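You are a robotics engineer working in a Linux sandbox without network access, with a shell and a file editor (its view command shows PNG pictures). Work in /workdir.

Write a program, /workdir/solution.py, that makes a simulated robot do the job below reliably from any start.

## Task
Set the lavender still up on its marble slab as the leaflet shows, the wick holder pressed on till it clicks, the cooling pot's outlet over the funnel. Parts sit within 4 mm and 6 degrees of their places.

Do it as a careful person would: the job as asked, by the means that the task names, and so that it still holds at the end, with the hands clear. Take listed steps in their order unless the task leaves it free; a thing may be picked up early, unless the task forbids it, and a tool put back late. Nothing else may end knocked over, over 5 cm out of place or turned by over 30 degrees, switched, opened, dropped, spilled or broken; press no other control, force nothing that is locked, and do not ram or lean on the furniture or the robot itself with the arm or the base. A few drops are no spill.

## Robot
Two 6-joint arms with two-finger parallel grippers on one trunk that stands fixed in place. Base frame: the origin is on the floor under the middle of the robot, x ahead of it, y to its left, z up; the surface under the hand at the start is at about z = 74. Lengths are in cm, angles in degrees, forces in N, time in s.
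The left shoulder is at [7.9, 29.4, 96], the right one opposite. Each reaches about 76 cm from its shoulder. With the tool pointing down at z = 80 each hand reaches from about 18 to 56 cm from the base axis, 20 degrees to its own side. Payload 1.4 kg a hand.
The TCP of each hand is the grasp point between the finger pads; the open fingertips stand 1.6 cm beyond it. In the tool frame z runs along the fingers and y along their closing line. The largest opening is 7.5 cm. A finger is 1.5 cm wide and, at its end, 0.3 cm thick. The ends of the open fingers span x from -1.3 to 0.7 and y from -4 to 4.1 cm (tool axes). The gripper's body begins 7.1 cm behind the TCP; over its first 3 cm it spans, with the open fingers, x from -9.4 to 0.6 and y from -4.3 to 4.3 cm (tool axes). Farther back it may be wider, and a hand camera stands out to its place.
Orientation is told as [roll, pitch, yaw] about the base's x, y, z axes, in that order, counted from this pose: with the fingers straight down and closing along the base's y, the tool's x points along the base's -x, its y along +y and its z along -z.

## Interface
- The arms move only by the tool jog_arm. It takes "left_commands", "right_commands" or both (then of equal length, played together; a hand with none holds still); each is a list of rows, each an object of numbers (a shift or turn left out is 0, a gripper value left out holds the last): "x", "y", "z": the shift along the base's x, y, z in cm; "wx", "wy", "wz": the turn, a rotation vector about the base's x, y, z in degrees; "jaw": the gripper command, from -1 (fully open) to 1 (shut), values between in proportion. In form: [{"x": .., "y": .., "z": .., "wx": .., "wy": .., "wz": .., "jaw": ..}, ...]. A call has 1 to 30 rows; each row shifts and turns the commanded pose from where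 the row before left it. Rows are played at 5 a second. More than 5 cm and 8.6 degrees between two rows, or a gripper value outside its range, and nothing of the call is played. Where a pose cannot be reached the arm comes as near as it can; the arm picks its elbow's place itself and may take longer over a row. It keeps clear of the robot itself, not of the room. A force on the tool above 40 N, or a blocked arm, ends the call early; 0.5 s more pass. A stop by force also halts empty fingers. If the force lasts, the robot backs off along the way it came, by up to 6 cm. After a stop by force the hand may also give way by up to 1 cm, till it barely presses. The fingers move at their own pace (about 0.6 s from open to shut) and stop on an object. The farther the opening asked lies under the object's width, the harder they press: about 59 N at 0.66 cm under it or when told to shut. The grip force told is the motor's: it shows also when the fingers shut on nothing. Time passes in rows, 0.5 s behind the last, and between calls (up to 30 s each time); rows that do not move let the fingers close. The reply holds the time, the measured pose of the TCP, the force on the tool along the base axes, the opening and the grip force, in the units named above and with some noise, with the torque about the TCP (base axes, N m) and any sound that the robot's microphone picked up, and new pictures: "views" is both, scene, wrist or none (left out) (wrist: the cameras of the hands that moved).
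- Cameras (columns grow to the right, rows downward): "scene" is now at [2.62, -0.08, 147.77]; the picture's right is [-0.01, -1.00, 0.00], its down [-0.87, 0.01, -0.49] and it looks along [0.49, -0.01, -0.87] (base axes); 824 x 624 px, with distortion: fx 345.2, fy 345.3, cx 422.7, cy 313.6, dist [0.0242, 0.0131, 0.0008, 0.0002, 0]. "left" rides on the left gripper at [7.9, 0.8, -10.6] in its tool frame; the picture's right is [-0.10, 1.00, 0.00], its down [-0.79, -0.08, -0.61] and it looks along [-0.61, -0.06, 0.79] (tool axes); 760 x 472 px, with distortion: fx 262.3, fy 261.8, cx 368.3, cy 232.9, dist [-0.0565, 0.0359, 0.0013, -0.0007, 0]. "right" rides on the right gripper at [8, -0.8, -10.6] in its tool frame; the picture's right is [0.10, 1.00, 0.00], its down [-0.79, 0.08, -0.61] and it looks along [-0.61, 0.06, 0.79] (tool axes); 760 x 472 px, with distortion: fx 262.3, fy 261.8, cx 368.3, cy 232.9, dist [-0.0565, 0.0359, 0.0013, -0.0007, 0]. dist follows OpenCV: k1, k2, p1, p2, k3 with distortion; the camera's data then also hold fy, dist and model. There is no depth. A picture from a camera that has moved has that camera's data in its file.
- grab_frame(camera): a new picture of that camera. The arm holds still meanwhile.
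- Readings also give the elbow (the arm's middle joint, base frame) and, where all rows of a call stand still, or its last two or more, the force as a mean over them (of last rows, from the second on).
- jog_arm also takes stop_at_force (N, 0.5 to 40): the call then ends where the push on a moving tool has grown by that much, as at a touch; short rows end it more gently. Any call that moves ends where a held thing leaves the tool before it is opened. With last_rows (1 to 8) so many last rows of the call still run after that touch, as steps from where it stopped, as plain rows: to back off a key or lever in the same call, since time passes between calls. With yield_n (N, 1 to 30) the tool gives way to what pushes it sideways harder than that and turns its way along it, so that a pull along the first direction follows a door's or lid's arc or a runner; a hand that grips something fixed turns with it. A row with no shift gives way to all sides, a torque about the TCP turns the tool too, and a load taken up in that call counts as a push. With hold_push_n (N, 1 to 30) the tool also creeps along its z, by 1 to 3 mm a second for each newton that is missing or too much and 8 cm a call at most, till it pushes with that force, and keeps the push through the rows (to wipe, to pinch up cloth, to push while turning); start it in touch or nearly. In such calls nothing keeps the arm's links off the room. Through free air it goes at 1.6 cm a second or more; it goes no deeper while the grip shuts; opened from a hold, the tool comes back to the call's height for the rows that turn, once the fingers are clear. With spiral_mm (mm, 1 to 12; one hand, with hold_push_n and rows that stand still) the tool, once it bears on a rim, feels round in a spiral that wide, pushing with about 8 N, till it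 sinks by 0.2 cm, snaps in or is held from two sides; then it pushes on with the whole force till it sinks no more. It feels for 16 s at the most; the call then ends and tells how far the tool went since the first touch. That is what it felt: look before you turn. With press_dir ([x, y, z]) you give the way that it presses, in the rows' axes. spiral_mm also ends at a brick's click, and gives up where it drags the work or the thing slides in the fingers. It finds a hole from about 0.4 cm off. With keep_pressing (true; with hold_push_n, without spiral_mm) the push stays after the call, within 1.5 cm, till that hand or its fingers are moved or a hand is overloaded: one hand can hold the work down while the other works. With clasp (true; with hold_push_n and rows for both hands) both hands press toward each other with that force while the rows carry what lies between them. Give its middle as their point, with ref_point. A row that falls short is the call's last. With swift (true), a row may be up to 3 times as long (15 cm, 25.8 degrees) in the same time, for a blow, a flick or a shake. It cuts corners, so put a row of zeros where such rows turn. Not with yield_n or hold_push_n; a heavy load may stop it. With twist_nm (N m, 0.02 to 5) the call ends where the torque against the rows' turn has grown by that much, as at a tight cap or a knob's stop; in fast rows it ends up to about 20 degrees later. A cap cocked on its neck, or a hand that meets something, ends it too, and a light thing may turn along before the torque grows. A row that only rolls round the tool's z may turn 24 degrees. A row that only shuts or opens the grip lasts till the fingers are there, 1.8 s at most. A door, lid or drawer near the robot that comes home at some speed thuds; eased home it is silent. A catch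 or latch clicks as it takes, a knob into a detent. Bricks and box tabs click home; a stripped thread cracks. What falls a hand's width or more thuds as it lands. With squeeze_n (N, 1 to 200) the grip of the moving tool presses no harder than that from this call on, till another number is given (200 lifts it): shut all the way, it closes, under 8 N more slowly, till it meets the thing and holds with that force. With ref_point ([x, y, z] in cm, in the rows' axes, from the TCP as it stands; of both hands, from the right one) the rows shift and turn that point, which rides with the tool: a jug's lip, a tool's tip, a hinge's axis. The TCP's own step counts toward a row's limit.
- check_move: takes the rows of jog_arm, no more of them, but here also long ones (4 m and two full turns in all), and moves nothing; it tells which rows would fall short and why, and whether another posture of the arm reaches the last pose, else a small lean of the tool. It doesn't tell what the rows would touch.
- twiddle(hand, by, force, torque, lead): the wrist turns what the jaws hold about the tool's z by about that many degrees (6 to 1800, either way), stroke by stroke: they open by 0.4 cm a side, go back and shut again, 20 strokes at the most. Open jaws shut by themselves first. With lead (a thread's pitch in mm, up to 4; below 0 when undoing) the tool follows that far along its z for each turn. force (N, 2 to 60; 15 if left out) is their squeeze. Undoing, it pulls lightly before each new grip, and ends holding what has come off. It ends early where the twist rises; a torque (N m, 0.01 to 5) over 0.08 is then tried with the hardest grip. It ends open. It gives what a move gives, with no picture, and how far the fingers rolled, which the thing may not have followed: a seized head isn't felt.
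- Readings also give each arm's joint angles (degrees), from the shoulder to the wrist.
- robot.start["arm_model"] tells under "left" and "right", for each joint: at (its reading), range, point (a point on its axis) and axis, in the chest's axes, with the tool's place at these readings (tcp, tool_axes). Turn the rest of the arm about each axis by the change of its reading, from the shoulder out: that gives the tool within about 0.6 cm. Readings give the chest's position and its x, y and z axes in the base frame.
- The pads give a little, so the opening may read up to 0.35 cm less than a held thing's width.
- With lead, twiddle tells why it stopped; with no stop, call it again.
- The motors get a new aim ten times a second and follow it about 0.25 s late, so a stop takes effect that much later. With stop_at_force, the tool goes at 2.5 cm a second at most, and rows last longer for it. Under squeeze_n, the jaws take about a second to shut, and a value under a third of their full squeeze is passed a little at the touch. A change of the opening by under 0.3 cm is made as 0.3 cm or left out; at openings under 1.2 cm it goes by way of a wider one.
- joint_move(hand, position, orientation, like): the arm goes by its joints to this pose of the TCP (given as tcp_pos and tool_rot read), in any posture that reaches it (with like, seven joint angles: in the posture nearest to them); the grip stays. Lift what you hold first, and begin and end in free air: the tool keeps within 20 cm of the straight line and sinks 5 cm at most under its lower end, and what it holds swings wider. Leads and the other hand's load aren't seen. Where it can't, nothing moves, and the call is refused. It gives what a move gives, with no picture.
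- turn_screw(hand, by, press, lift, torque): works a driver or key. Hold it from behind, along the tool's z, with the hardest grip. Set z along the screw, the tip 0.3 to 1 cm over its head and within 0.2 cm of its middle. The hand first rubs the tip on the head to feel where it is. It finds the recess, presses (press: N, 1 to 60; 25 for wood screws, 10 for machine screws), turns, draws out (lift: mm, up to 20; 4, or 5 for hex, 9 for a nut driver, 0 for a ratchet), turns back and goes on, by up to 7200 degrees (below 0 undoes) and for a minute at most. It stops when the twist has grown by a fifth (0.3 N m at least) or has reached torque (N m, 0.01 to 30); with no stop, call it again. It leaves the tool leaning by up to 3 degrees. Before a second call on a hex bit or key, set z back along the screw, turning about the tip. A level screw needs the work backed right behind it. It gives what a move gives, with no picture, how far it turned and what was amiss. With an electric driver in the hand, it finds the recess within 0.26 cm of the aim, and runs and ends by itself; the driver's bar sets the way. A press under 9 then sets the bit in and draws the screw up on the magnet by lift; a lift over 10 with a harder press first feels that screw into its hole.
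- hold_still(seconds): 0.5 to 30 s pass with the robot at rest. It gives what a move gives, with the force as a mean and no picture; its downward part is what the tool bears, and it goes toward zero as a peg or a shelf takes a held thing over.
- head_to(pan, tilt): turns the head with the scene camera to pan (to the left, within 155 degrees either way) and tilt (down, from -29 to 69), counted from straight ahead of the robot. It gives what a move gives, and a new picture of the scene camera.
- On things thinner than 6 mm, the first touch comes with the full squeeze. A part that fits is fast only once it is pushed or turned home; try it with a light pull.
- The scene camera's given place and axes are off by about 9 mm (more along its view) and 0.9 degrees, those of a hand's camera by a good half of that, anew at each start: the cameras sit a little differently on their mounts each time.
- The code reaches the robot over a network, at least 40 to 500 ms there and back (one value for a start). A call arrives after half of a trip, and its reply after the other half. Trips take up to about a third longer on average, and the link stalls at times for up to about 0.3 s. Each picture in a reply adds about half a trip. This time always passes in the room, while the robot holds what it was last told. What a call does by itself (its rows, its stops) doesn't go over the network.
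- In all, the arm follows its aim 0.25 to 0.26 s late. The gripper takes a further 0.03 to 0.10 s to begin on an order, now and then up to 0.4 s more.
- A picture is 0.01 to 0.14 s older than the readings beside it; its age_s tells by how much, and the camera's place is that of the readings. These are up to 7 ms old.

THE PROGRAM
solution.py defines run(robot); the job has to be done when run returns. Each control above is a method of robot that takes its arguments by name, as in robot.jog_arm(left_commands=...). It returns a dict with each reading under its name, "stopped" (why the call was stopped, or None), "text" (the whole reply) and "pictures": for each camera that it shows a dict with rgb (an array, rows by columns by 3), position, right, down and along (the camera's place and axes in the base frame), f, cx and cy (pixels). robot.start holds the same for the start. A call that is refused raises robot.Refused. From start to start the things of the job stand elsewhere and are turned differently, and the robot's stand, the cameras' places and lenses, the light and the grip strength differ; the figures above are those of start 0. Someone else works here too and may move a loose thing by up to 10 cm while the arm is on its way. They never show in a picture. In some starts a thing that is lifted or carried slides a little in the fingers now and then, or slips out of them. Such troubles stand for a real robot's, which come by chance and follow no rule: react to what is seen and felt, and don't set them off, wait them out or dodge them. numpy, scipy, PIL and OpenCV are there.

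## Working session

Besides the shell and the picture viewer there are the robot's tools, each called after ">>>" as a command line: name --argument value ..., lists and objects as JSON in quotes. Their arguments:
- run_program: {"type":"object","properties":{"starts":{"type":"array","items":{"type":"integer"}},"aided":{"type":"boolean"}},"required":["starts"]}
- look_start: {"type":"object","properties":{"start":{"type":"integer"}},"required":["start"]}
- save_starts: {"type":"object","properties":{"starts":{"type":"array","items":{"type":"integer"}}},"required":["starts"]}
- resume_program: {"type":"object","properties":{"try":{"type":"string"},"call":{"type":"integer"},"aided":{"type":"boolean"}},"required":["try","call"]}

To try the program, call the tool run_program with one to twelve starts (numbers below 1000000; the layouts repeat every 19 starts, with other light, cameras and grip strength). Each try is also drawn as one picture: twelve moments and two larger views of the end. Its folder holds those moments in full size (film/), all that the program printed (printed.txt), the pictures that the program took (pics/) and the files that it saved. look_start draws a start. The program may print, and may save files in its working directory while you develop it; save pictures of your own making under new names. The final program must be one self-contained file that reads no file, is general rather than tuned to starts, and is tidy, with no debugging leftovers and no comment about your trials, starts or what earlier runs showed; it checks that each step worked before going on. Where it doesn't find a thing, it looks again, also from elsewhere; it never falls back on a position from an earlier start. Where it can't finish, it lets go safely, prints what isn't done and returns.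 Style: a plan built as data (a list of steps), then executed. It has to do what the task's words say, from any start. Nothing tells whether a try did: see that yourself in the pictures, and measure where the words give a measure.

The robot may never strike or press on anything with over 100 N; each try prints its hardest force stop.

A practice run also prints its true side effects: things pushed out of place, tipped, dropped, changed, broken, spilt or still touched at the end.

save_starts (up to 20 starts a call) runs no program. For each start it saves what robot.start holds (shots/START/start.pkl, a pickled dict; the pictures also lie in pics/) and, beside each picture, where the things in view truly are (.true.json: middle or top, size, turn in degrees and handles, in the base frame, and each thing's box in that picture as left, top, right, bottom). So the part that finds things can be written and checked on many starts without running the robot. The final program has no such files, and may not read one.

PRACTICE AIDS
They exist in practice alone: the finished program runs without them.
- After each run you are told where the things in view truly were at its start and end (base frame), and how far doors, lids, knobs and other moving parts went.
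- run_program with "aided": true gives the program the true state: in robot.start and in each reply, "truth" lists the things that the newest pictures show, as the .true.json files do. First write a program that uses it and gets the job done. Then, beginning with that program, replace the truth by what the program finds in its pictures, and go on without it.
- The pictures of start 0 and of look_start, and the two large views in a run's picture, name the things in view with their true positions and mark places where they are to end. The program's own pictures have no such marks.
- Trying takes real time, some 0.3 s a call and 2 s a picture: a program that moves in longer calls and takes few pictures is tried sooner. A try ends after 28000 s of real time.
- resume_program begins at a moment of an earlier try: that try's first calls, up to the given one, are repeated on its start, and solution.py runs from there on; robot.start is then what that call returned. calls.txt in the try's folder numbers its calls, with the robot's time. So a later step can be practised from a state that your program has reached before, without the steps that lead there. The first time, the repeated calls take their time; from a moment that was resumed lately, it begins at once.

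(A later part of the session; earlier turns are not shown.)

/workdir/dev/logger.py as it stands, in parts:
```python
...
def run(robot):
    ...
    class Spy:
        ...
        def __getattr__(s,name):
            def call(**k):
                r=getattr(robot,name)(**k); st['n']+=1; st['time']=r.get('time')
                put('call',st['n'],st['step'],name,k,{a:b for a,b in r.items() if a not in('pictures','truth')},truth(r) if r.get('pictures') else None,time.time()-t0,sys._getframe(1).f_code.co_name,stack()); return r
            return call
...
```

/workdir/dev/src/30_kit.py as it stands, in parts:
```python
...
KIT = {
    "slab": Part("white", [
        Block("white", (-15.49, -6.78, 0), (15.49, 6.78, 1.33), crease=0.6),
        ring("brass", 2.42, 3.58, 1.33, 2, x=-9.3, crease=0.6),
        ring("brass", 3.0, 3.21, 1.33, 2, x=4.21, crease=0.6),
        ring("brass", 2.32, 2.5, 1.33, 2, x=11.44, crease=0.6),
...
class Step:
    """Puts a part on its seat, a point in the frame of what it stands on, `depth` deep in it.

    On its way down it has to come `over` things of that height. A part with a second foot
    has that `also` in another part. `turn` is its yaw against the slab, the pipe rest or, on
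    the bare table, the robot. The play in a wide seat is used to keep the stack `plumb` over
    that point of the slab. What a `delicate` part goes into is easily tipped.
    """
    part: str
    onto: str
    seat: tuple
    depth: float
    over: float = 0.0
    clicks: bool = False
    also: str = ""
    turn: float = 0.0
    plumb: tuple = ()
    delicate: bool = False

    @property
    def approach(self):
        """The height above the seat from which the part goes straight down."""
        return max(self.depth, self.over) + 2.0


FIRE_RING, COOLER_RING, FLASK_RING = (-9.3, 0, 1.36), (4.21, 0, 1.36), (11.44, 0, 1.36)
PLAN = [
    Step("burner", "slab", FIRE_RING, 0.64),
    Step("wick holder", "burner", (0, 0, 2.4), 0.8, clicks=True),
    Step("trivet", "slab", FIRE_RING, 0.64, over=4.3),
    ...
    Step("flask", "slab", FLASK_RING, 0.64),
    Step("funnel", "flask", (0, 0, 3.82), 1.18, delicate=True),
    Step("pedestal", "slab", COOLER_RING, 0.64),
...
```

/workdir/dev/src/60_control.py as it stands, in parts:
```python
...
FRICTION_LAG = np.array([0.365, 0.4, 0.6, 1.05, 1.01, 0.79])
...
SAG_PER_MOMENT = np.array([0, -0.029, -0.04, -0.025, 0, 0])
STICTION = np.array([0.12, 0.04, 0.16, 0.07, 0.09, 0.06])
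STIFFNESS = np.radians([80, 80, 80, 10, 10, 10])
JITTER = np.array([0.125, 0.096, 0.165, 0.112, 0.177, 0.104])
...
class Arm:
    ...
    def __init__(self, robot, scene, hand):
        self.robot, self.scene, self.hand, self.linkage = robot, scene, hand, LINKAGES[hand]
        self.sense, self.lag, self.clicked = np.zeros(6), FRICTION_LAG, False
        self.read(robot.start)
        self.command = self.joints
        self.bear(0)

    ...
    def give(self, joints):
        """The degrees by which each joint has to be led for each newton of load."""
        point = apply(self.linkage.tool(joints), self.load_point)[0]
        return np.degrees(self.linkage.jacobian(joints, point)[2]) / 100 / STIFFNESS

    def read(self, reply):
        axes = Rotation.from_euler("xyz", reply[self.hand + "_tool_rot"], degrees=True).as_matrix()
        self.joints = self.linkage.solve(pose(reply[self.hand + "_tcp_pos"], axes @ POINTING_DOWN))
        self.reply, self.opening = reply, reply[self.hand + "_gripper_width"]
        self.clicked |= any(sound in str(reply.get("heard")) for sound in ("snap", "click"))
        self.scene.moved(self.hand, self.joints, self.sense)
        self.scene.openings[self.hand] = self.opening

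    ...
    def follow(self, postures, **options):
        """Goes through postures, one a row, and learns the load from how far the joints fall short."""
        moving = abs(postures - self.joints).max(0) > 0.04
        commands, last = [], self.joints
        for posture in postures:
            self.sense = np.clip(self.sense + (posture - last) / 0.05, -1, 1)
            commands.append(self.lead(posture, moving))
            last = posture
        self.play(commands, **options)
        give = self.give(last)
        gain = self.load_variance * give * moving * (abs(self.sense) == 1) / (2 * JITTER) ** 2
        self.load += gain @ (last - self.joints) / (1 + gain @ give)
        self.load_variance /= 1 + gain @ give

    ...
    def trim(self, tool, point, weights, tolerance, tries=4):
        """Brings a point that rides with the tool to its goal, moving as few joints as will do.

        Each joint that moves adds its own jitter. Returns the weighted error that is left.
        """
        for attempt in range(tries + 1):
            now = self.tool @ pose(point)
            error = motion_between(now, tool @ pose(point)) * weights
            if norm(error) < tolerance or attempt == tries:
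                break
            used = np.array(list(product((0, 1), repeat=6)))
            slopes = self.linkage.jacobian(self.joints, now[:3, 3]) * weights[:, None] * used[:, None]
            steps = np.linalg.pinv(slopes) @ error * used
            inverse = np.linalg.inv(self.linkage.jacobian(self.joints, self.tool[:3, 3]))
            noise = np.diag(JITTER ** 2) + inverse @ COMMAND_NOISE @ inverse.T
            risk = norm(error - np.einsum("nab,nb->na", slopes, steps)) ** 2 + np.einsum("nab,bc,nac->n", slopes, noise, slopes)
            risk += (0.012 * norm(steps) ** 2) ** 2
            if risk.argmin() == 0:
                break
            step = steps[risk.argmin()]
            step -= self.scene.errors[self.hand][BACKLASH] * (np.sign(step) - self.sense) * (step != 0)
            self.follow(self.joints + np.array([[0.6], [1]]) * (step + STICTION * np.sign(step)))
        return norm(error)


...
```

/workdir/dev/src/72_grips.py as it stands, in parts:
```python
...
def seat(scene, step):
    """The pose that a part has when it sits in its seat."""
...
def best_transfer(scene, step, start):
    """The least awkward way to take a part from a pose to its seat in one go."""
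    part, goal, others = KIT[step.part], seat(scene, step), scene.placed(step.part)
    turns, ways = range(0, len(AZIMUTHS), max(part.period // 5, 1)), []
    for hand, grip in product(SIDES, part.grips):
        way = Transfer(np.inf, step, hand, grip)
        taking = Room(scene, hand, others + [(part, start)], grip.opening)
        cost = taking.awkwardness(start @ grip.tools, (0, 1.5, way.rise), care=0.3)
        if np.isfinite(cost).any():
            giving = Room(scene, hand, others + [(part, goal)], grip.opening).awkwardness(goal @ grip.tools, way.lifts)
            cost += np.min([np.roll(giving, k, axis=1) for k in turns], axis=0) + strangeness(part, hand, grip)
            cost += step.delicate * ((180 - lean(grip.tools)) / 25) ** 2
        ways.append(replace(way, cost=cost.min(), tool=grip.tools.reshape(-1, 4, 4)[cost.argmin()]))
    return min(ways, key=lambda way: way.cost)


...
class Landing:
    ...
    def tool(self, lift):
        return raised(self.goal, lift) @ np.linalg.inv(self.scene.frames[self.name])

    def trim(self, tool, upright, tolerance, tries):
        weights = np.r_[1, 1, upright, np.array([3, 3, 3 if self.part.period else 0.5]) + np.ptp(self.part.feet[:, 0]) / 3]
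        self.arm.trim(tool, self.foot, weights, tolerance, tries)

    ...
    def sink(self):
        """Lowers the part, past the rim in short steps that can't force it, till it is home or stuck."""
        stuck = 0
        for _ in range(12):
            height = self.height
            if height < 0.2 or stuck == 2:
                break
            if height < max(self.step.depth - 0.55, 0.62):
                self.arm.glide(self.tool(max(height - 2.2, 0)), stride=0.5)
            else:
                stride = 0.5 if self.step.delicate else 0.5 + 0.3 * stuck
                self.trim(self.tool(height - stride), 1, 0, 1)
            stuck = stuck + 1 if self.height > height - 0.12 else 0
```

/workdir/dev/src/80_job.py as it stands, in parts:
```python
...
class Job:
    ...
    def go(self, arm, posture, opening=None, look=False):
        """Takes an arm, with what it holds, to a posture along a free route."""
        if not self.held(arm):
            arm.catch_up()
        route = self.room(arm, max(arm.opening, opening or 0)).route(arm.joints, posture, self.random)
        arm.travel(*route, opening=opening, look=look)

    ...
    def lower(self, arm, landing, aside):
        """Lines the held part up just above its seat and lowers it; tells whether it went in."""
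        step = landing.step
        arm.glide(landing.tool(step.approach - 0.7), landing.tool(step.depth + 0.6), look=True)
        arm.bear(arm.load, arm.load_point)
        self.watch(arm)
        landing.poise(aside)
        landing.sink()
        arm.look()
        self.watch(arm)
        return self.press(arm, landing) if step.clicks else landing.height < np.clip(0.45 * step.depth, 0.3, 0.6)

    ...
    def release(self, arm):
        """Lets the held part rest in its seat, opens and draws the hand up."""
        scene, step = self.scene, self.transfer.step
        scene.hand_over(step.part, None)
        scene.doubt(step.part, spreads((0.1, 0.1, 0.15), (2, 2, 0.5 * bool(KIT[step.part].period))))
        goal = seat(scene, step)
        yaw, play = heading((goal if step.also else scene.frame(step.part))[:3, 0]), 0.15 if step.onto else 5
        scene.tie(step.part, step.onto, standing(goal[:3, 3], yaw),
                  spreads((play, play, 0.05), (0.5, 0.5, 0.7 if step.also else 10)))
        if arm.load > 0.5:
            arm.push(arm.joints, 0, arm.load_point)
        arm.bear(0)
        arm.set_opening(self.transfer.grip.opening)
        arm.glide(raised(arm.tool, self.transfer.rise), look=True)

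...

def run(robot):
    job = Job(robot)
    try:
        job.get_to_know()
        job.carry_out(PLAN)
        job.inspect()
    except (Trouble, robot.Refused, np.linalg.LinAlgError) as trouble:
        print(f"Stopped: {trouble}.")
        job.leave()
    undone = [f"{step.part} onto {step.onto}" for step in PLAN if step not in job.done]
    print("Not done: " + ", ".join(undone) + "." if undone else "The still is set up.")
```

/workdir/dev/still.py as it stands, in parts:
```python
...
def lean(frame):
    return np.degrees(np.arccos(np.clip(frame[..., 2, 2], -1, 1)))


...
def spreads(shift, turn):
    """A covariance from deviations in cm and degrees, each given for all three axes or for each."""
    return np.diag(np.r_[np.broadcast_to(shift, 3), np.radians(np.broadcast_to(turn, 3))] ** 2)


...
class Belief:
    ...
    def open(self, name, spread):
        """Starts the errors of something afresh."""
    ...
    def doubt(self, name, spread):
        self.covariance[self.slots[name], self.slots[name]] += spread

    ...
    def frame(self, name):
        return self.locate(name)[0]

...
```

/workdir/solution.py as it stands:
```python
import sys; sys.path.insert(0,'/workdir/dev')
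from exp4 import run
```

```bash
cd /workdir/dev; export OMP_NUM_THREADS=1 OPENBLAS_NUM_THREADS=1; cp -r src src_v4; python - <<'E'
import re
def sub(f,a,b):
    s=open('src/'+f).read(); assert s.count(a)==1,(f,a,s.count(a)); open('src/'+f,'w').write(s.replace(a,b))
sub('30_kit.py',"    that point of the slab. What a `delicate` part goes into is easily tipped.\n","    that point of the slab. A `snug` part binds in its seat as long as it is held; it is let go\n    as soon as its foot is in, and slides home.\n")
sub('30_kit.py',"    delicate: bool = False\n","    snug: bool = False\n")
sub('30_kit.py',"1.18, delicate=True","1.18, snug=True")
sub('30_kit.py',"""        return max(self.depth, self.over) + 2.0
""","""        return max(self.depth, self.over) + 2.0

    @property
    def entered(self):
        \"\"\"The height above the seat under which the part is surely in, and may be let go.\"\"\"
        return self.depth - 0.08 if self.snug else np.clip(0.45 * self.depth, 0.3, 0.6)
""")
sub('72_grips.py',"            cost += step.delicate * ((180 - lean(grip.tools)) / 25) ** 2\n","")
sub('72_grips.py',"""            if height < 0.2 or stuck == 2:
""","""            if height < 0.2 or stuck == 2 or (stuck and self.step.snug and height < self.step.entered):
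""")
sub('72_grips.py',"""                stride = 0.5 if self.step.delicate else 0.5 + 0.3 * stuck
                self.trim(self.tool(height - stride), 1, 0, 1)
            stuck = stuck + 1 if self.height > height - 0.12 else 0
""","""                self.trim(self.tool(height - 0.5 - 0.2 * stuck * (not self.step.snug)), 1, 0, 1)
            stuck = stuck + 1 if self.height > height - (0.25 if self.step.snug else 0.12) else 0
""")
sub('80_job.py',"landing.height < np.clip(0.45 * step.depth, 0.3, 0.6)","landing.height < step.entered")
sub('80_job.py',"""        scene.doubt(step.part, spreads((0.1, 0.1, 0.15), (2, 2, 0.5 * bool(KIT[step.part].period))))
        goal = seat(scene, step)
""","""        goal = seat(scene, step)
        off = abs(scene.frame(step.part) - goal)[:3, 3]
        scene.doubt(step.part, spreads(off + (0.1, 0.1, 0.15), (2, 2, 0.5 * bool(KIT[step.part].period))))
""")
sub('60_control.py',"self.sense, self.lag, self.clicked = np.zeros(6), FRICTION_LAG, False","self.sense, self.short, self.lag, self.clicked = np.zeros(6), np.zeros(6), FRICTION_LAG, False")
sub('60_control.py',"""        give = self.give(last)
""","""        self.short, give = np.clip((last - self.joints) * self.sense * moving, -0.25, 0.6), self.give(last)
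""")
sub('60_control.py',"""            self.follow(self.joints + np.array([[0.6], [1]]) * (step + STICTION * np.sign(step)))
""","""            step += np.sign(step) * (STICTION + PERSISTENCE * self.short * (step * self.sense > 0))
            self.follow(self.joints + np.array([[0.6], [1]]) * step)
""")
sub('60_control.py',"STICTION = np.array([0.12, 0.04, 0.16, 0.07, 0.09, 0.06])\n","STICTION = np.array([0.12, 0.06, 0.18, 0.1, 0.09, 0.06])\n# The share of its last shortfall by which a joint falls short again when it goes on the same way.\nPERSISTENCE = np.array([0.3, 0.55, 0.2, 0, 0, 0.2])\n")
s=open('logger.py').read()
s=s.replace("            def call(**k):\n","            def call(**k):\n                if st['n']>CAP: raise RuntimeError('call cap')\n").replace("def run(robot):","CAP=520\ndef run(robot):")
open('logger.py','w').write(s)
E
./build.sh; sed -n '/def sink/,$p' src/72_grips.py; cat fake.py | head -70
```

```text
    def sink(self):
        """Lowers the part, past the rim in short steps that can't force it, till it is home or stuck."""
        stuck = 0
        for _ in range(12):
            height = self.height
            if height < 0.2 or stuck == 2 or (stuck and self.step.snug and height < self.step.entered):
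                break
            if height < max(self.step.depth - 0.55, 0.62):
                self.arm.glide(self.tool(max(height - 2.2, 0)), stride=0.5)
            else:
                self.trim(self.tool(height - 0.5 - 0.2 * stuck * (not self.step.snug)), 1, 0, 1)
            stuck = stuck + 1 if self.height > height - (0.25 if self.step.snug else 0.12) else 0
"""offline stand-in: friction model, mocked vision"""
from feas import *
import feas, time, traceback
PIC={k:{a:b for a,b in p.items()} for k,p in pickle.load(open('../shots/0/start.pkl','rb'))['pictures'].items()}
class Fake:
    class Refused(Exception): pass
    def __init__(s,seed):
        s.rng=r=np.random.default_rng(seed); s.W=frames(L[seed%19]); st=pickle.load(open(f'../shots/{seed%19}/start.pkl','rb'))
        s.q={h:np.delete(st[h+'_joint angles'],2) for h in SIDES}; s.cmd={h:LINKAGES[h].tool(s.q[h]) for h in SIDES}; s.off={h:np.clip(r.normal(0,1.8,6),-4,4) for h in SIDES}
        s.mount={h:nudged(MOUNTS[h],r.normal(0,[.3]*3+[.003]*3)) for h in SIDES}; s.w={h:7.5 for h in SIDES}; s.held={h:None for h in SIDES}; s.t=0; s.pics=0; s.calls=0; s.low=(9,''); s.notes=[]; s.drops=list(r.choice([p.part for p in PLAN],int(os.environ.get('DROPS',0)),replace=False))
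        s.head=View(PIC['scene']).eye; s.true_head=nudged(s.head,r.normal(0,[.5]*3+[.008]*3)); s.start=s.reply(SIDES)
    def tool(s,h): return LINKAGES[h].tool(s.q[h]+s.off[h])
    def reply(s,cams=()):
        s.calls+=1; s.t+=.7; R={'stopped':None,'text':'','time':s.t,'pictures':{}}
        for h in SIDES:
            T=LINKAGES[h].tool(s.q[h]); R[h+'_tcp_pos']=T[:3,3].round(2); R[h+'_tool_rot']=Rotation.from_matrix(T[:3,:3]@POINTING_DOWN).as_euler('xyz',degrees=True).round(1); R[h+'_gripper_width']=s.w[h]
            if s.held[h]: s.W[s.held[h][0]]=s.tool(h)@s.held[h][1]
        for c in cams: s.pics+=1; R['pictures'][c]=dict(PIC[c],true=(s.true_head if c=='scene' else s.tool(c)@s.mount[c],dict(s.W),None if c=='scene' else s.tool(c)))
        return R
    def head_to(s,pan,tilt): return s.reply(['scene'])
    def hold_still(s,seconds): return s.reply()
    def joint_move(s,hand,position,orientation,like):
        s.cmd[hand]=pose(position,Rotation.from_euler('xyz',orientation,degrees=True).as_matrix()@POINTING_DOWN); return s.reply()
    def jog_arm(s,left_commands=None,right_commands=None,views=None,hold_push_n=None,**k):
        h='left' if left_commands else 'right'; rows=left_commands or right_commands; assert 1<=len(rows)<=30; lk=LINKAGES[h]; M=lk.weight_moments(s.q[h]); jit=s.rng.normal(0,JITTER); path=[]
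        for r in rows:
            m=np.array([r.get(a,0) for a in ROW_KEYS]); assert norm(m[:3])<=5 and norm(m[3:])<=8.6; s.cmd[h]=nudged(s.cmd[h],m*np.repeat([1,np.pi/180],3)); c=lk.solve(s.cmd[h]); M=lk.weight_moments(c); c=c-SAG_PER_MOMENT*M; band=FRICTION_LAG+LAG_PER_MOMENT*abs(M)+jit; s.t+=.2
            if s.held[h] and np.isfinite(c).all(): c=c-KIT[s.held[h][0]].weight*np.degrees(lk.jacobian(c,apply(s.tool(h)@s.held[h][1],KIT[s.held[h][0]].middle)[0])[2])/100/STIFFNESS
            assert np.isfinite(c).all()
            s.q[h]=np.clip(s.q[h],c-band,c+band); path.append(s.q[h]+s.off[h])
            if 'jaw' in r: s.jaw(h,(1-r['jaw'])*3.75)
            if s.held[h] and s.held[h][0] in s.drops and (s.tool(h)@s.held[h][1])[2,3]>s.W[s.held[h][0]][2,3]+3:
                n=s.held[h][0]; s.drops.remove(n); s.held[h]=None; s.w[h]=0; s.cmd={a:LINKAGES[a].tool(s.q[a]) for a in SIDES}
                if KIT[n].topples:
                    for _ in range(50):
                        F=standing(np.r_[s.W[n][:2,3]+s.rng.normal(0,1.5,2),74],s.rng.uniform(0,360))@KIT[n].resting(KIT[n].topples)
                        if all(KIT[m].distance(local(G,apply(F,KIT[n].skin))).min()>0 for m,G in s.W.items() if m!=n): s.W[n]=F; break
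                R=s.reply(); R['stopped']='left the tool'; return R
        hd=s.held[h]; sc=S.Scene(); room=Room(sc,h,[(KIT[n],F) for n,F in s.W.items() if not(hd and n==hd[0])],s.w[h],other_posture=s.q[OTHER[h]]); g=room.gaps(np.array(path))[1]
        if g.min()<s.low[0]: s.low=(round(g.min(),2),np.unravel_index(g.argmin(),g.shape)[1].item(),s.now)
        if hold_push_n and hd: s.q[h]=lk.solve(raised(s.tool(h),s.W['burner'][2,3]+2.4-(s.tool(h)@hd[1])[2,3]))-s.off[h]; R=s.reply([h] if views else ()); R['text']='sound: a click'; return R
        return s.reply([h] if views else ())
    def jaw(s,h,w):
        T=s.tool(h); s.t+=.5
        if w<.1 and not s.held[h]:
            for n,F in s.W.items():
                for g in KIT[n].grips:
                    p=local(F,apply(T,PAD+[0,-g.beside,0]))[0]
                    if norm(p[:2])<.6 and abs(p[2]-g.tips-1.1)<.9:
                        rel=np.linalg.inv(T)@F; rel[1,3]-=local(T,apply(F,np.array([0,0,p[2]])))[0,1]+g.beside; s.held[h]=(n,rel); s.w[h]=g.width-.1; return
        if s.held[h]:
            if w<s.w[h]: return
            n=s.held[h][0]; F=T@s.held[h][1]; s.held[h]=None; z=74; e=None
            for st in PLAN+[PIPE_AT_REST]:
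                a=apply(s.W[st.onto],np.array(st.seat))[0]
                if st.part==n and norm(a-F[:3,3])<1.5: z=a[2]; e=F[:3,3]-a
            if e is None or norm(e[:2])>.2 or abs(e[2])>.3: s.notes.append(f'{n}:{e if e is None else e.round(2)}')
            s.W[n]=standing((*F[:2,3],z),heading(F[:3,0]))
        s.w[h]=w
    now=''
class MockView(View):
    def __init__(s,p):
        s.true=p.get('true'); s.rgb=p['rgb']; s.dist=np.array(p['dist'],float); s.focal=np.array([p['f'],p['fy']]); s.centre=np.array([p['cx'],p['cy']])
        s.eye=pose(p['position'],Rotation.from_matrix(np.array([p['right'],p['down'],p['along']]).T).as_matrix()); s.tones=np.ones((472,760,1),np.float32); s.free=np.pad(np.ones(np.subtract(s.rgb.shape[:2],6),np.uint8),3)
def mock_fit(view,part,expected,spread,others=()):
    eye,W,tool=view.true; F=tool if part is Fingers else W[next(n for n in KIT if KIT[n] is part)]; F=view.eye@np.linalg.inv(eye)@F
    if part is not Fingers and not part.period: F=F@standing((0,0,0),heading(local(F,expected[:3,1][None]+F[:3,3])[0])-90)
    o=Outline(view,part,expected,others)
    if not o.enough: return None
    J=o.drawn(expected)[2]; info=(J.T*o.weights*.5)@J; K=np.linalg.inv(spread+np.diag(np.repeat([.02,.002],3)**2)); z=motion_between(expected,F)
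```

```bash
cd /workdir/dev; export OMP_NUM_THREADS=1 OPENBLAS_NUM_THREADS=1; printf "import sys; sys.path.insert(0,'/workdir/dev')\nfrom logger import run\n" > ../solution.py; (timeout 400 python fake.py 4 2>&1 | tail -5 | cut -c1-400) & (timeout 400 python fake.py 6 2>&1 | tail -5 | cut -c1-400); wait
```

```text
4 bul15 wil15 trl15 bol25 col35 sil25 dol35 flr15 fur15 per25 por0 cor35 pir47 thr42 [The still is set up.] | sim 493 calls 264 pics 110 cpu 44 low (np.float64(0.05), 39, 'pipe') ['boiler:[ 0.14 -0.22 -0.08]', 'pedestal:[-0.25 -0.09 -0.15]', 'pot:[0.07 0.23 0.21]', 'coil:[ 0.08 -0.29 -0.21]']
6 bul42 wil42 trl42 bol47 col54 sil52 dol56 flr15 fur47(5) per25 por25 cor35 pi*r52(4) pir52 thr47 [The still is set up.] | sim 517 calls 270 pics 117 cpu 69 low (np.float64(0.17), 39, 'wick holder') ['sieve:[-0.14  0.09 -0.33]', 'pedestal:[-0.07 -0.28 -0.27]']
```

>>> run_program --starts '[42,44,48,40]' --aided true

```text
start 42: the program ran to its end; ended at 783 s after 340 calls; force stops 0; side effects: none; picture: runs/027_start42/film.png
truly, at the start (base frame, cm): marble slab middle [38.6, 0.4, 75.0], turned -90.0 degrees; spirit burner middle [24.4, 23.2, 75.6], turned -155.0 degrees; iron trivet middle [38.3, 23.2, 76.9], turned 164.0 degrees; copper boiler middle [54.4, 30.8, 77.7], turned -4.0 degrees; copper column middle [62.7, 42.3, 76.8], turned -54.0 degrees; lavender sieve middle [40.1, 34.9, 77.0], turned 68.0 degrees; onion dome middle [52.4, 15.4, 77.3], turned -91.0 degrees; scent flask middle [37.3, -22.7, 76.5], turned 113.0 degrees; little funnel middle [47.7, -19.9, 75.4], turned -76.0 degrees; walnut pedestal middle [51.6, -4.6, 77.5], turned 81.0 degrees; cooling pot middle [24.3, -22.9, 77.7], turned 65.0 degrees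; cooling coil middle [38.0, -36.9, 79.2], turned 173.0 degrees; swan neck pipe middle [51.5, -34.5, 79.4], turned -92.0 degrees; still thermometer middle [67.5, -34.3, 75.1], turned -65.0 degrees; wick holder middle [24.3, 44.4, 74.9], turned 44.0 degrees; pipe holder middle [49.0, -34.4, 77.2], turned -92.0 degrees
truly, at the end (base frame, cm): marble slab middle [38.6, 0.4, 75.0], turned -90.0 degrees; iron trivet middle [38.4, 9.7, 78.3], turned 89.0 degrees; copper boiler middle [38.4, 9.7, 84.1], turned -30.0 degrees; copper column middle [38.4, 9.7, 89.4], turned -132.0 degrees; onion dome middle [38.4, 9.8, 94.6], turned -109.0 degrees; scent flask middle [38.6, -11.0, 77.9], turned -171.0 degrees; little funnel middle [38.5, -11.0, 80.6], turned -70.0 degrees; walnut pedestal middle [38.6, -3.8, 78.9], turned 105.0 degrees; cooling pot middle [39.0, -5.7, 85.5], turned -81.0 degrees; cooling coil middle [38.7, -3.7, 87.9], turned 167.0 degrees; swan neck pipe middle [38.5, 3.1, 96.7], turned -89.0 degrees; still thermometer middle [38.4, 9.9, 101.5], turned -13.0 degrees; pipe holder middle [49.0, -34.4, 77.2], turned -92.0 degrees
[232] Trouble with the pot: the pot does not go into its seat.
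[340] The still is set up.
calls 340 sim 782.3 real 2868

start 44: the program ran to its end; ended at 624 s after 365 calls; force stops 0; side effects: none; picture: runs/027_start44/film.png
truly, at the start (base frame, cm): marble slab middle [46.1, -2.7, 75.0], turned 155.0 degrees; spirit burner middle [35.9, 47.7, 75.6], turned 55.0 degrees; iron trivet middle [30.7, 27.8, 76.9], turned 118.0 degrees; copper boiler middle [56.5, 20.7, 77.7], turned 83.0 degrees; copper column middle [70.8, 42.5, 76.8], turned 116.0 degrees; lavender sieve middle [43.2, 33.9, 77.0], turned -170.0 degrees; onion dome middle [53.4, 37.7, 77.3], turned -129.0 degrees; scent flask middle [35.8, -35.9, 76.5], turned 84.0 degrees; little funnel middle [72.3, -39.3, 75.4], turned -49.0 degrees; walnut pedestal middle [50.5, -49.0, 77.5], turned -71.0 degrees; cooling pot middle [37.4, -23.0, 77.7], turned 176.0 degrees; cooling coil middle [44.7, -35.7, 79.2], turned 121.0 degrees; swan neck pipe middle [63.5, -33.0, 79.4], turned -90.0 degrees; still thermometer middle [54.9, -19.2, 75.1], turned -51.0 degrees; wick holder middle [40.2, 24.3, 74.9], turned 144.0 degrees; pipe holder middle [61.0, -33.0, 77.2], turned -90.0 degrees
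truly, at the end (base frame, cm): marble slab middle [46.1, -2.7, 75.0], turned 155.0 degrees; spirit burner middle [34.3, -14.5, 75.6], turned -69.0 degrees; iron trivet middle [30.7, 27.8, 76.9], turned 118.0 degrees; copper boiler middle [56.5, 20.7, 77.7], turned 83.0 degrees; copper column middle [70.8, 42.5, 76.8], turned 116.0 degrees; lavender sieve middle [43.2, 33.9, 77.0], turned -170.0 degrees; onion dome middle [53.4, 37.7, 77.3], turned -129.0 degrees; scent flask middle [35.8, -35.9, 76.5], turned 84.0 degrees; little funnel middle [72.3, -39.3, 75.4], turned -49.0 degrees; walnut pedestal middle [50.5, -49.0, 77.5], turned -71.0 degrees; cooling pot middle [37.4, -23.0, 77.7], turned 176.0 degrees; cooling coil middle [44.7, -35.7, 79.2], turned 121.0 degrees; swan neck pipe middle [63.5, -33.0, 79.4], turned -90.0 degrees; still thermometer middle [54.9, -19.2, 75.1], turned -51.0 degrees; wick holder middle [34.3, -14.4, 77.4], turned 48.0 degrees
[27] Trouble with the burner: the burner is not where it should be.
[77] Trouble with the wick holder: the wick holder does not go into its seat.
[133] Trouble with the burner: the wick holder does not go into its seat.
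[189] Trouble with the burner: the wick holder does not go into its seat.
[245] Trouble with the burner: the wick holder does not go into its seat.
[301] Trouble with the burner: the wick holder does not go into its seat.
[357] Trouble with the burner: the wick holder does not go into its seat.
[358] Trouble with the burner: the wick holder hangs so that it can't be put in its place.
[358] Stopped: the burner does not get to its place.
[365] Not done: burner onto slab, wick holder onto burner, trivet onto slab, boiler onto trivet, column onto boiler, sieve onto column, dome onto column, flask onto slab, funnel onto flask, pedestal onto slab, pot onto pedestal, coil onto pot, pipe onto dome, thermometer onto pipe.
calls 365 sim 623.7 real 2320

start 48: the program ran to its end; ended at 182 s after 88 calls; force stops 0; side effects: hs wick is still touched; picture: runs/027_start48/film.png
truly, at the start (base frame, cm): marble slab middle [46.1, -13.7, 75.0], turned -87.0 degrees; spirit burner middle [43.3, 40.5, 75.6], turned -68.0 degrees; iron trivet middle [44.1, 14.3, 76.9], turned 82.0 degrees; copper boiler middle [56.3, 14.7, 77.7], turned -88.0 degrees; copper column middle [67.9, 27.1, 76.8], turned 163.0 degrees; lavender sieve middle [33.0, 22.7, 77.0], turned 168.0 degrees; onion dome middle [55.5, 26.1, 77.3], turned 91.0 degrees; scent flask middle [42.3, -37.6, 76.5], turned -73.0 degrees; little funnel middle [50.5, -37.7, 75.4], turned -24.0 degrees; walnut pedestal middle [33.2, -23.1, 77.5], turned -175.0 degrees; cooling pot middle [61.5, -18.0, 77.7], turned 68.0 degrees; cooling coil middle [36.3, -53.1, 79.2], turned -56.0 degrees; swan neck pipe middle [63.5, -43.0, 79.4], turned -90.0 degrees; still thermometer middle [76.6, -38.8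, 75.1], turned 100.0 degrees; wick holder middle [61.1, 0.0, 74.9], turned -10.0 degrees; pipe holder middle [61.0, -43.0, 77.2], turned -90.0 degrees
truly, at the end (base frame, cm): marble slab middle [46.1, -13.7, 75.0], turned -87.0 degrees; spirit burner middle [45.0, -4.2, 77.5], turned 130.0 degrees; iron trivet middle [44.1, 14.3, 76.9], turned 82.0 degrees; copper boiler middle [56.3, 14.7, 77.7], turned -88.0 degrees; copper column middle [67.9, 27.1, 76.8], turned 163.0 degrees; lavender sieve middle [33.0, 22.7, 77.0], turned 168.0 degrees; scent flask middle [42.3, -37.6, 76.5], turned -73.0 degrees; little funnel middle [50.5, -37.7, 75.4], turned -24.0 degrees; walnut pedestal middle [33.2, -23.1, 77.5], turned -175.0 degrees; cooling pot middle [61.5, -18.0, 77.7], turned 68.0 degrees; cooling coil middle [36.3, -53.1, 79.2], turned -56.0 degrees; swan neck pipe middle [63.5, -43.0, 79.4], turned -90.0 degrees; still thermometer middle [76.6, -38.8, 75.1], turned 100.0 degrees; wick holder middle [45.2, -4.3, 79.7], turned -33.0 degrees; leaflet middle [83.5, -6.7, 87.3], turned -91.0 degrees; pipe holder middle [61.0, -43.0, 77.2], turned -90.0 degrees
Traceback (most recent call last):
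  File "/workdir/dev/logger.py", line 34, in run
    try: S.run(Spy())
         ~~~~~^^^^^^^
  File "/workdir/dev/still.py", line 2065, in run
    job.carry_out(PLAN)
    ~~~~~~~~~~~~~^^^^^^
  File "/workdir/dev/still.py", line 2051, in carry_out
    self.attempt(step)
    ~~~~~~~~~~~~^^^^^^
  File "/workdir/dev/still.py", line 2035, in attempt
    self.place(self.arms[self.transfer.hand])
    ~~~~~~~~~~^^^^^^^^^^^^^^^^^^^^^^^^^^^^^^^
  File "/workdir/dev/still.py", line 1936, in place
    if self.lower(arm, landing, aside):
       ~~~~~~~~~~^^^^^^^^^^^^^^^^^^^^^
  File "/workdir/dev/still.py", line 1909, in lower
    self.watch(arm)
    ~~~~~~~~~~^^^^^
  File "/workdir/dev/still.py", line 1794, in watch
    self.scene.doubt(name, self.scene.slip(name, 0.1, 0.035, 0.5, 0.3))
                           ~~~~~~~~~~~~~~~^^^^^^^^^^^^^^^^^^^^^^^^^^^^
  File "/workdir/dev/still.py", line 1225, in slip
    spread, up = spreads(shift, (tilt, swing, tilt)), self.frame(self.carriers[name])[2, :3]
                                                                 ~~~~~~~~~~~~~^^^^^^
KeyError: None

calls 88 sim 181.5 real 540

start 40: the program ran to its end; ended at 628 s after 288 calls; force stops 0; side effects: none; picture: runs/027_start40/film.png
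truly, at the start (base frame, cm): marble slab middle [47.8, 9.4, 75.0], turned -90.0 degrees; spirit burner middle [61.4, 30.6, 75.6], turned -160.0 degrees; iron trivet middle [33.6, 18.0, 76.9], turned -35.0 degrees; copper boiler middle [49.5, 38.5, 77.7], turned -85.0 degrees; copper column middle [36.3, 32.3, 76.8], turned -143.0 degrees; lavender sieve middle [46.2, 59.2, 77.0], turned -136.0 degrees; onion dome middle [60.8, 53.7, 77.3], turned -88.0 degrees; scent flask middle [50.0, -12.4, 76.5], turned 1.0 degrees; little funnel middle [73.3, -14.8, 75.4], turned -150.0 degrees; walnut pedestal middle [44.2, -43.0, 77.5], turned -159.0 degrees; cooling pot middle [42.6, -24.2, 77.7], turned 37.0 degrees; cooling coil middle [55.5, -38.8, 79.2], turned -177.0 degrees; swan neck pipe middle [63.2, -20.0, 79.4], turned -93.0 degrees; still thermometer middle [40.9, -11.9, 75.1], turned 159.0 degrees; wick holder middle [34.0, 48.8, 74.9], turned 105.0 degrees; pipe holder middle [60.7, -19.9, 77.2], turned -93.0 degrees
truly, at the end (base frame, cm): marble slab middle [47.8, 9.4, 75.0], turned -90.0 degrees; spirit burner middle [47.9, 18.7, 77.0], turned 119.0 degrees; iron trivet middle [47.7, 18.7, 78.3], turned -90.0 degrees; copper boiler middle [47.7, 18.6, 84.1], turned -110.0 degrees; copper column middle [47.7, 18.6, 89.4], turned 126.0 degrees; onion dome middle [47.8, 18.6, 94.6], turned -129.0 degrees; scent flask middle [47.9, -1.9, 77.9], turned 16.0 degrees; little funnel middle [47.9, -2.0, 80.6], turned -91.0 degrees; walnut pedestal middle [47.8, 5.2, 78.9], turned -146.0 degrees; cooling pot middle [47.8, 3.2, 85.5], turned -89.0 degrees; cooling coil middle [47.7, 5.2, 87.9], turned -114.0 degrees; swan neck pipe middle [47.8, 11.9, 96.7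], turned -90.0 degrees; still thermometer middle [47.7, 18.7, 101.5], turned -171.0 degrees
[207] Trouble with the pot: stopped in row 7 (right hand): the held thing left the tool; the commanded pose is now the measured one.
[288] The still is set up.
calls 288 sim 627.8 real 2040
```

```bash
cd /workdir/dev; export OMP_NUM_THREADS=1 OPENBLAS_NUM_THREADS=1; python t31.py 027_start48 20 88 | cut -c1-170
```

```text
PLAN burner onto slab left cost 1.1 pitch 25
33 carry/go/trave joints 012345 want [ 33.3  -33.93   0.05] got [ 33.24 -34.01  -0.16] res [ 0.29 -0.12  0.1 ] w 4.26
    see q 0.50 0.28 true [-7.09  7.48  4.6 ] est [-6.68  7.15  4.18] tilt 1/0.1 base 0/0.0
34 glide          joints 012345 want [ 0.19 -0.51 -0.95] got [ 0.24 -0.47 -0.95] res [ 0.05 -0.08 -0.03] w 4.26
    see q 0.47 0.27 true [-6.9   6.97  3.6 ] est [-6.53  6.59  3.2 ] tilt 1/0.5 base 0/0.0
35 poise/trim/tri joints 123    want [ 0.31 -0.   -0.15] got [0.48 0.1  0.02] res [ 0.06 -0.47  0.23] w 4.26
36 poise/trim/tri joints 1235   want [-0.28 -0.07  0.04] got [-0.05  0.    0.01] res [ 0.43 -0.69  0.13] w 4.26
37 poise/trim/tri joints 1235   want [-0.23 -0.06  0.17] got [ 0.01 -0.08  0.29] res [ 0.18 -0.51  0.01] w 4.26
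38 poise/trim/tri joints 123    want [-0.65 -0.   -0.86] got [-0.56 -0.07 -1.02] res [ 0.35 -0.25 -0.11] w 4.26
39 sink/glide     joints 012345 want [-0.04  0.04 -0.57] got [-0.03 -0.09 -0.34] res [-0.19 -0.22  0.44] w 4.26
40 sink/glide     joints 012345 want [ 0.07  0.13 -0.21] got [0.   0.22 0.  ] res [-0.26 -0.07  0.44] w 4.26
41 sink/glide     joints 012345 want [ 0.07  0.28 -0.21] got [-0.02  0.09 -0.02] res [-0.2  -0.18  0.59] w 4.26
    see q 0.59 0.28 true [-7.02  6.87  2.6 ] est [-6.64  6.47  2.21] tilt 0/0.2 base 0/0.0
45 release/glide  joints 123    want [-0.02  0.    4.47] got [0.03 0.12 4.63] res [-0.08 -0.19  0.16] w 6.36
    see q 0.36 0.31 true [-6.81  6.79  2.3 ] est [-6.43  6.59  1.95] tilt 10/7.5 base 0/0.0
PLAN burner onto slab right cost 1.2 pitch 25
54 carry/go/trave joints 012345 want [-0.34 -1.17 -2.27] got [-0.53 -1.21 -2.35] res [ 0.07 -0.03  0.43] w 4.28
    see q 0.50 0.41 true [4.12 8.17 4.7 ] est [4.3  8.17 4.6 ] tilt 2/0.2 base 0/0.0
55 glide          joints 0135   want [ 0.31 -0.09 -1.39] got [ 0.05 -0.18 -1.53] res [-0.27  0.83 -0.44] w 4.28
    see q 0.42 0.41 true [4.18 8.13 3.2 ] est [4.3  8.16 3.15] tilt 2/0.2 base 0/0.0
56 poise/trim/tri joints 1235   want [ 0.61 -0.06 -0.26] got [ 0.64  0.03 -0.14] res [-0.27  0.27 -0.27] w 4.28
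57 poise/trim/tri joints 15     want [-0.14 -0.09 -0.34] got [ 0.24 -0.1   0.08] res [-0.23 -0.5   0.07] w 4.28
58 poise/trim/tri joints 35     want [-0.52  0.04 -0.12] got [-0.7   0.01 -0.15] res [-0.02  0.02  0.4 ] w 4.28
59 poise/trim/tri joints 35     want [0.34 0.03 0.07] got [0.35 0.07 0.08] res [-0.03  0.03 -0.04] w 4.28
60 sink/trim/trim joints 15     want [-0.25 -0.06 -0.57] got [-0.24 -0.07 -0.57] res [-0.01  0.04 -0.07] w 4.28
61 sink/glide     joints 01235  want [-0.04  0.01 -0.45] got [ 0.12 -0.07 -0.43] res [ 0.11 -0.21 -0.14] w 4.28
    see q 0.52 0.45 true [4.53 8.15 2.1 ] est [4.65 8.13 2.01] tilt 2/0.7 base 0/0.0
65 release/glide  joints 123    want [ 0.03 -0.    4.52] got [0.05 0.08 4.59] res [-0.04 -0.1   0.12] w 6.38
    see q 0.42 0.51 true [4.6 8.1 2. ] est [4.57 8.15 1.96] tilt 0/0.0 base 0/0.0
PLAN wick holder onto burner left cost 2.0 pitch 42
74 carry/go/trave joints 012345 want [ -8.63 -14.38   1.61] got [ -8.92 -14.31   1.46] res [-0.05 -0.09  0.94] w 1.98
    see q 0.32 0.57 true [-0.27  0.3   3.9 ] est [-0.42  0.33  4.03] tilt 1/1.1 base 0/0.1
75 glide          joints 012345 want [ 0.44 -0.35 -0.82] got [ 0.35 -0.33 -0.62] res [-0.36 -0.04  0.55] w 1.98
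    see q 0.34 0.52 true [0.07 0.07 3.4 ] est [-0.11  0.08  3.57] tilt 0/0.1 base 0/0.1
76 poise/trim/tri joints 1235   want [ 0.08 -0.05 -1.01] got [ 0.12 -0.   -0.69] res [-0.36 -0.23  0.54] w 1.98
77 poise/trim/tri joints 5      want [-0.   -0.02 -0.  ] got [0.02 0.01 0.09] res [-0.11  0.01  0.  ] w 1.98
78 poise/trim/tri joints 5      want [-0.   -0.03 -0.  ] got [ 0.01 -0.02 -0.  ] res [ 0.03 -0.05  0.03] w 1.98
79 sink/trim/trim joints 1      want [-0.17 -0.   -0.55] got [-0.12 -0.03 -0.4 ] res [-0.17  0.04 -0.08] w 1.98
80 sink/trim/trim joints 123    want [-0.1  -0.   -0.72] got [ 0.01 -0.03 -0.04] res [-0.76 -0.4   0.96] w 1.98
81 sink/trim/trim joints 1235   want [-0.25  0.03 -1.19] got [ 0.02  0.03 -0.05] res [-1.25 -0.51  1.13] w 1.98
    see q 0.33 0.47 true [ 0.21 -0.08  2.5 ] est [-0.06 -0.02  2.54] tilt 1/0.7 base 0/0.1
86 press          joints 12345  want [0.08 0.04 0.23] got [0.07 0.12 0.21] res [-0.02  0.17 -0.25] w 1.97
87 glide          joints 123    want [-0.02  0.    1.57] got [-0.45 -0.01  0.97] res [0.31 0.37 0.31] w 1.97
    see q 0.14 0.16 true [ 0.14 -0.01  2.2 ] est [-0.55 -0.04  3.24] tilt 8/1.1 base 1/0.1
88 glide          joints 012345 want [ 0.52  0.02 -0.03] got [-0.07 -0.23 -0.64] res [0.21 0.17 1.13] w 1.97
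```

```bash
cd /workdir/dev; export OMP_NUM_THREADS=1 OPENBLAS_NUM_THREADS=1; python t31.py 027_start44 20 100 | cut -c1-170
```

```text
PLAN burner onto slab left cost 1.6 pitch 42
PRINT Trouble with the burner: the burner is not where it should be.
PLAN burner onto slab left cost 1.6 pitch 42
39 carry/go/trave joints 012345 want [ 51.5  -43.15   0.07] got [ 51.56 -43.17   0.27] res [-0.16 -0.05  0.03] w 4.29
    see q 0.59 0.50 true [8.69 2.3  5.1 ] est [9.11 2.18 4.98] tilt 1/0.4 base 0/0.0
40 glide          joints 012345 want [ 0.05 -0.56 -1.78] got [ 0.2  -0.61 -1.41] res [-0.36  0.14 -0.3 ] w 4.29
    see q 0.56 0.45 true [8.86 1.77 3.7 ] est [9.25 1.67 3.59] tilt 1/0.6 base 0/0.0
41 poise/trim/tri joints 1235   want [-0.13  0.02 -1.05] got [-0.11  0.08 -1.01] res [ 0.02 -0.2   0.23] w 4.29
42 poise/trim/tri joints 15     want [ 0.19 -0.04  0.65] got [ 0.16 -0.03  0.43] res [ 0.28 -0.14  0.04] w 4.29
43 sink/trim/trim joints 123    want [-0.29  0.   -0.91] got [-0.12  0.   -0.54] res [-0.18 -0.38  0.27] w 4.29
44 sink/glide     joints 1235   want [-0.09 -0.01 -0.54] got [ 0.18  0.01 -0.18] res [-0.13 -0.27 -0.17] w 4.29
45 sink/glide     joints 1235   want [-0.26 -0.01 -0.36] got [-0.03 -0.01 -0.04] res [-0.09 -0.32 -0.07] w 4.29
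46 sink/glide     joints 123    want [-0.3   0.03 -0.36] got [0.01 0.05 0.  ] res [-0.05 -0.39 -0.19] w 4.29
    see q 0.56 0.54 true [8.92 1.69 2.4 ] est [9.37 1.64 2.29] tilt 1/0.6 base 0/0.1
48 glide          joints 123    want [0.  0.  1.6] got [ 0.19 -0.01  1.78] res [ 0.22 -0.83  0.5 ] w 4.29
49 glide          joints 012345 want [-0.35  0.09 -0.6 ] got [-0.42  0.28 -0.69] res [ 0.1  -0.13  0.28] w 4.29
    see q 0.52 0.53 true [8.71 1.61 3.4 ] est [9.1  1.58 3.39] tilt 0/0.2 base 0/0.1
50 poise/trim/tri joints 1235   want [ 0.09  0.07 -0.6 ] got [ 0.24  0.01 -0.44] res [ 0.1  -0.53  0.31] w 4.29
51 sink/trim/trim joints 1235   want [-0.35  0.05 -0.68] got [-0.1  -0.01 -0.52] res [ 0.16 -0.45 -0.14] w 4.29
52 sink/glide     joints 012345 want [-0.12  0.11 -0.48] got [ 0.12  0.13 -0.14] res [-0.08 -0.41  0.06] w 4.29
53 sink/glide     joints 0123   want [-0.24  0.09 -0.34] got [ 0.09 -0.04 -0.12] res [-0.02  0.12 -1.01] w 4.29
    see q 0.57 0.54 true [9.09 1.76 2.2 ] est [9.39 1.64 2.1 ] tilt 1/0.9 base 0/0.1
57 release/glide  joints 123    want [-0.    0.    4.48] got [-0.08  0.06  4.41] res [-0.03  0.1   0.11] w 6.4
    see q 0.49 0.62 true [9.09 1.75 2.  ] est [9.22 1.66 1.95] tilt 0/0.1 base 0/0.1
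PLAN wick holder onto burner left cost 2.0 pitch 42
64 carry/go/trave joints 012345 want [ 31.5  -17.48   2.78] got [ 31.35 -17.5    2.78] res [-0.09 -0.06  0.53] w 1.98
    see q 0.35 0.50 true [-0.34  0.62  4.8 ] est [-0.26  0.67  4.82] tilt 0/0.3 base 0/0.1
65 glide          joints 012345 want [ 0.27 -0.68 -1.65] got [ 0.27 -0.62 -1.56] res [-0.19  0.24 -0.21] w 1.98
    see q 0.37 0.52 true [-0.08 -0.06  3.3 ] est [-0.01  0.    3.28] tilt 0/0.2 base 0/0.2
66 poise/trim/tri joints 123    want [ 0.04 -0.   -0.66] got [ 0.03  0.05 -0.61] res [ 0.01 -0.21  0.32] w 1.98
67 poise/trim/tri joints 5      want [ 0.   -0.04  0.  ] got [ 0.05 -0.05  0.1 ] res [-0.07 -0.04 -0.  ] w 1.98
68 sink/trim/trim joints 123    want [-0.18  0.   -0.66] got [ 0.03  0.1  -0.27] res [-0.29  0.   -0.33] w 1.98
69 sink/trim/trim joints 1235   want [-0.16 -0.06 -0.64] got [-0.01  0.03 -0.03] res [-0.61 -0.    0.08] w 1.98
70 sink/trim/trim joints 1235   want [-0.31 -0.07 -1.21] got [ 0.01  0.02 -0.14] res [-0.86 -0.47  0.53] w 1.98
71 sink/glide     joints 012345 want [-0.13 -0.14 -0.58] got [ 0.03 -0.2   0.03] res [-0.54 -0.14  0.22] w 1.98
72 sink/glide     joints 12345  want [-0.16  0.02 -0.61] got [ 0.03  0.11 -0.02] res [-0.43 -0.33  0.32] w 1.98
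    see q 0.36 0.39 true [0.  0.  2.4] est [0.12 0.   2.38] tilt 1/0.5 base 0/0.2
76 press          joints 2345   want [0.02 0.01 0.15] got [-0.03 -0.01  0.1 ] res [-0.12  0.44 -0.42] w 1.98
77 glide          joints 123    want [-0.   -0.    1.53] got [-0.33 -0.01  0.76] res [ 0.76 -0.35  0.78] w 1.98
    see q 0.37 0.46 true [0.  0.  2.2] est [-0.31  0.05  2.34] tilt 1/0.9 base 0/1.2
PRINT Trouble with the wick holder: the wick holder does not go into its seat.
79 carry/go/trave joints 012345 want [-10.17  16.18  -3.12] got [-9.68 15.9  -2.73] res [-0.14 -0.28 -0.57] w 1.98
    see q 0.35 0.10 true [-0.04  0.09  2.1 ] est [-10.59  14.99   0.35] tilt 2/1.1 base 0/1.2
80 glide          joints 012345 want [-0.49  0.77 -1.91] got [ 0.91  0.63 -0.18] res [-1.29 -0.09 -2.32] w 1.98
    see q 0.34 0.00 true [-0.09 -0.04  2.1 ] est [-9.47 15.71  0.31] tilt 5/4.0 base 0/1.2
81 poise/trim/tri joints 1235   want [-1.76  0.09 -2.7 ] got [ 0.23  0.03 -0.1 ] res [-1.96 -0.83 -1.83] w 1.98
82 poise/trim/tri joints 1235   want [-2.07  0.05 -2.63] got [ 0.01 -0.01  0.01] res [-1.91 -1.03 -1.73] w 1.98
83 poise/trim/tri joints 1235   want [-2.08  0.06 -2.64] got [0.03 0.02 0.  ] res [-1.89 -0.76 -2.36] w 1.98
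84 poise/trim/tri joints 1235   want [-2.13  0.03 -2.64] got [-0.   -0.01  0.01] res [-1.88 -0.75 -2.42] w 1.98
85 sink/trim/trim joints 125    want [-2.03  0.05 -0.42] got [-1.5   0.05  0.32] res [-0.58  0.13 -1.17] w 1.98
86 sink/trim/trim joints 1      want [-0.41  0.   -1.04] got [-0.02  0.04 -0.19] res [-0.94 -0.01 -0.21] w 1.98
    see q 0.34 0.00 true [-0.09 -0.04  2.1 ] est [-10.76  15.83   0.28] tilt 5/4.7 base 0/1.2
88 glide          joints 123    want [ 0.   -0.   -1.13] got [0.86 0.01 0.06] res [-0.86 -0.1  -1.39] w 1.98
89 glide          joints 012345 want [-1.11 -0.02 -1.97] got [ 0.29  0.02 -0.15] res [-1.43  0.1  -2.56] w 1.98
    see q 0.34 0.00 true [-0.13  0.05  2.1 ] est [-9.51 15.91  0.28] tilt 4/3.9 base 0/1.3
90 poise/trim/tri joints 1235   want [-1.63 -0.06 -2.66] got [ 0.11  0.01 -0.27] res [-1.94 -0.23 -2.37] w 1.98
91 poise/trim/tri joints 135    want [-1.62 -0.06 -2.29] got [ 0.03 -0.    0.01] res [-1.89 -0.14 -2.37] w 1.98
92 poise/trim/tri joints 123    want [-1.79  0.   -2.39] got [-0.02  0.02 -0.02] res [-1.9  -0.24 -2.41] w 1.98
93 poise/trim/tri joints 12345  want [-1.79 -0.14 -2.4 ] got [ 0.02 -0.07 -0.02] res [-1.81 -0.49 -2.16] w 1.98
94 sink/trim/trim joints 12     want [-1.77 -0.   -0.41] got [-1.04  0.04  0.29] res [-0.25 -0.12 -1.52] w 1.98
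95 sink/trim/trim joints 135    want [-0.73 -0.06 -1.04] got [-0.06 -0.05 -0.2 ] res [-0.6   0.06 -1.39] w 1.98
    see q 0.34 0.00 true [-0.13  0.05  1.8 ] est [-10.46  15.9    0.02] tilt 5/4.5 base 0/1.3
97 glide          joints 123    want [ 0.   -0.   -0.88] got [0.62 0.05 0.03] res [-0.73 -0.19 -0.67] w 1.98
98 glide          joints 0123   want [-1.1  -0.13 -1.69] got [ 0.14 -0.3  -0.1 ] res [-1.24  0.07 -2.2 ] w 1.98
    see q 0.31 0.00 true [-0.09 -0.04  1.8 ] est [-9.78 15.91  0.06] tilt 3/3.5 base 0/1.3
99 poise/trim/tri joints 1234   want [-1.6  -0.26 -2.44] got [ 0.   -0.01 -0.1 ] res [-1.93 -0.78 -0.98] w 1.98
100 poise/trim/tri joints 1234   want [-1.7  -0.25 -2.41] got [ 0.01 -0.02  0.  ] res [-1.91 -0.86 -1.14] w 1.98
```

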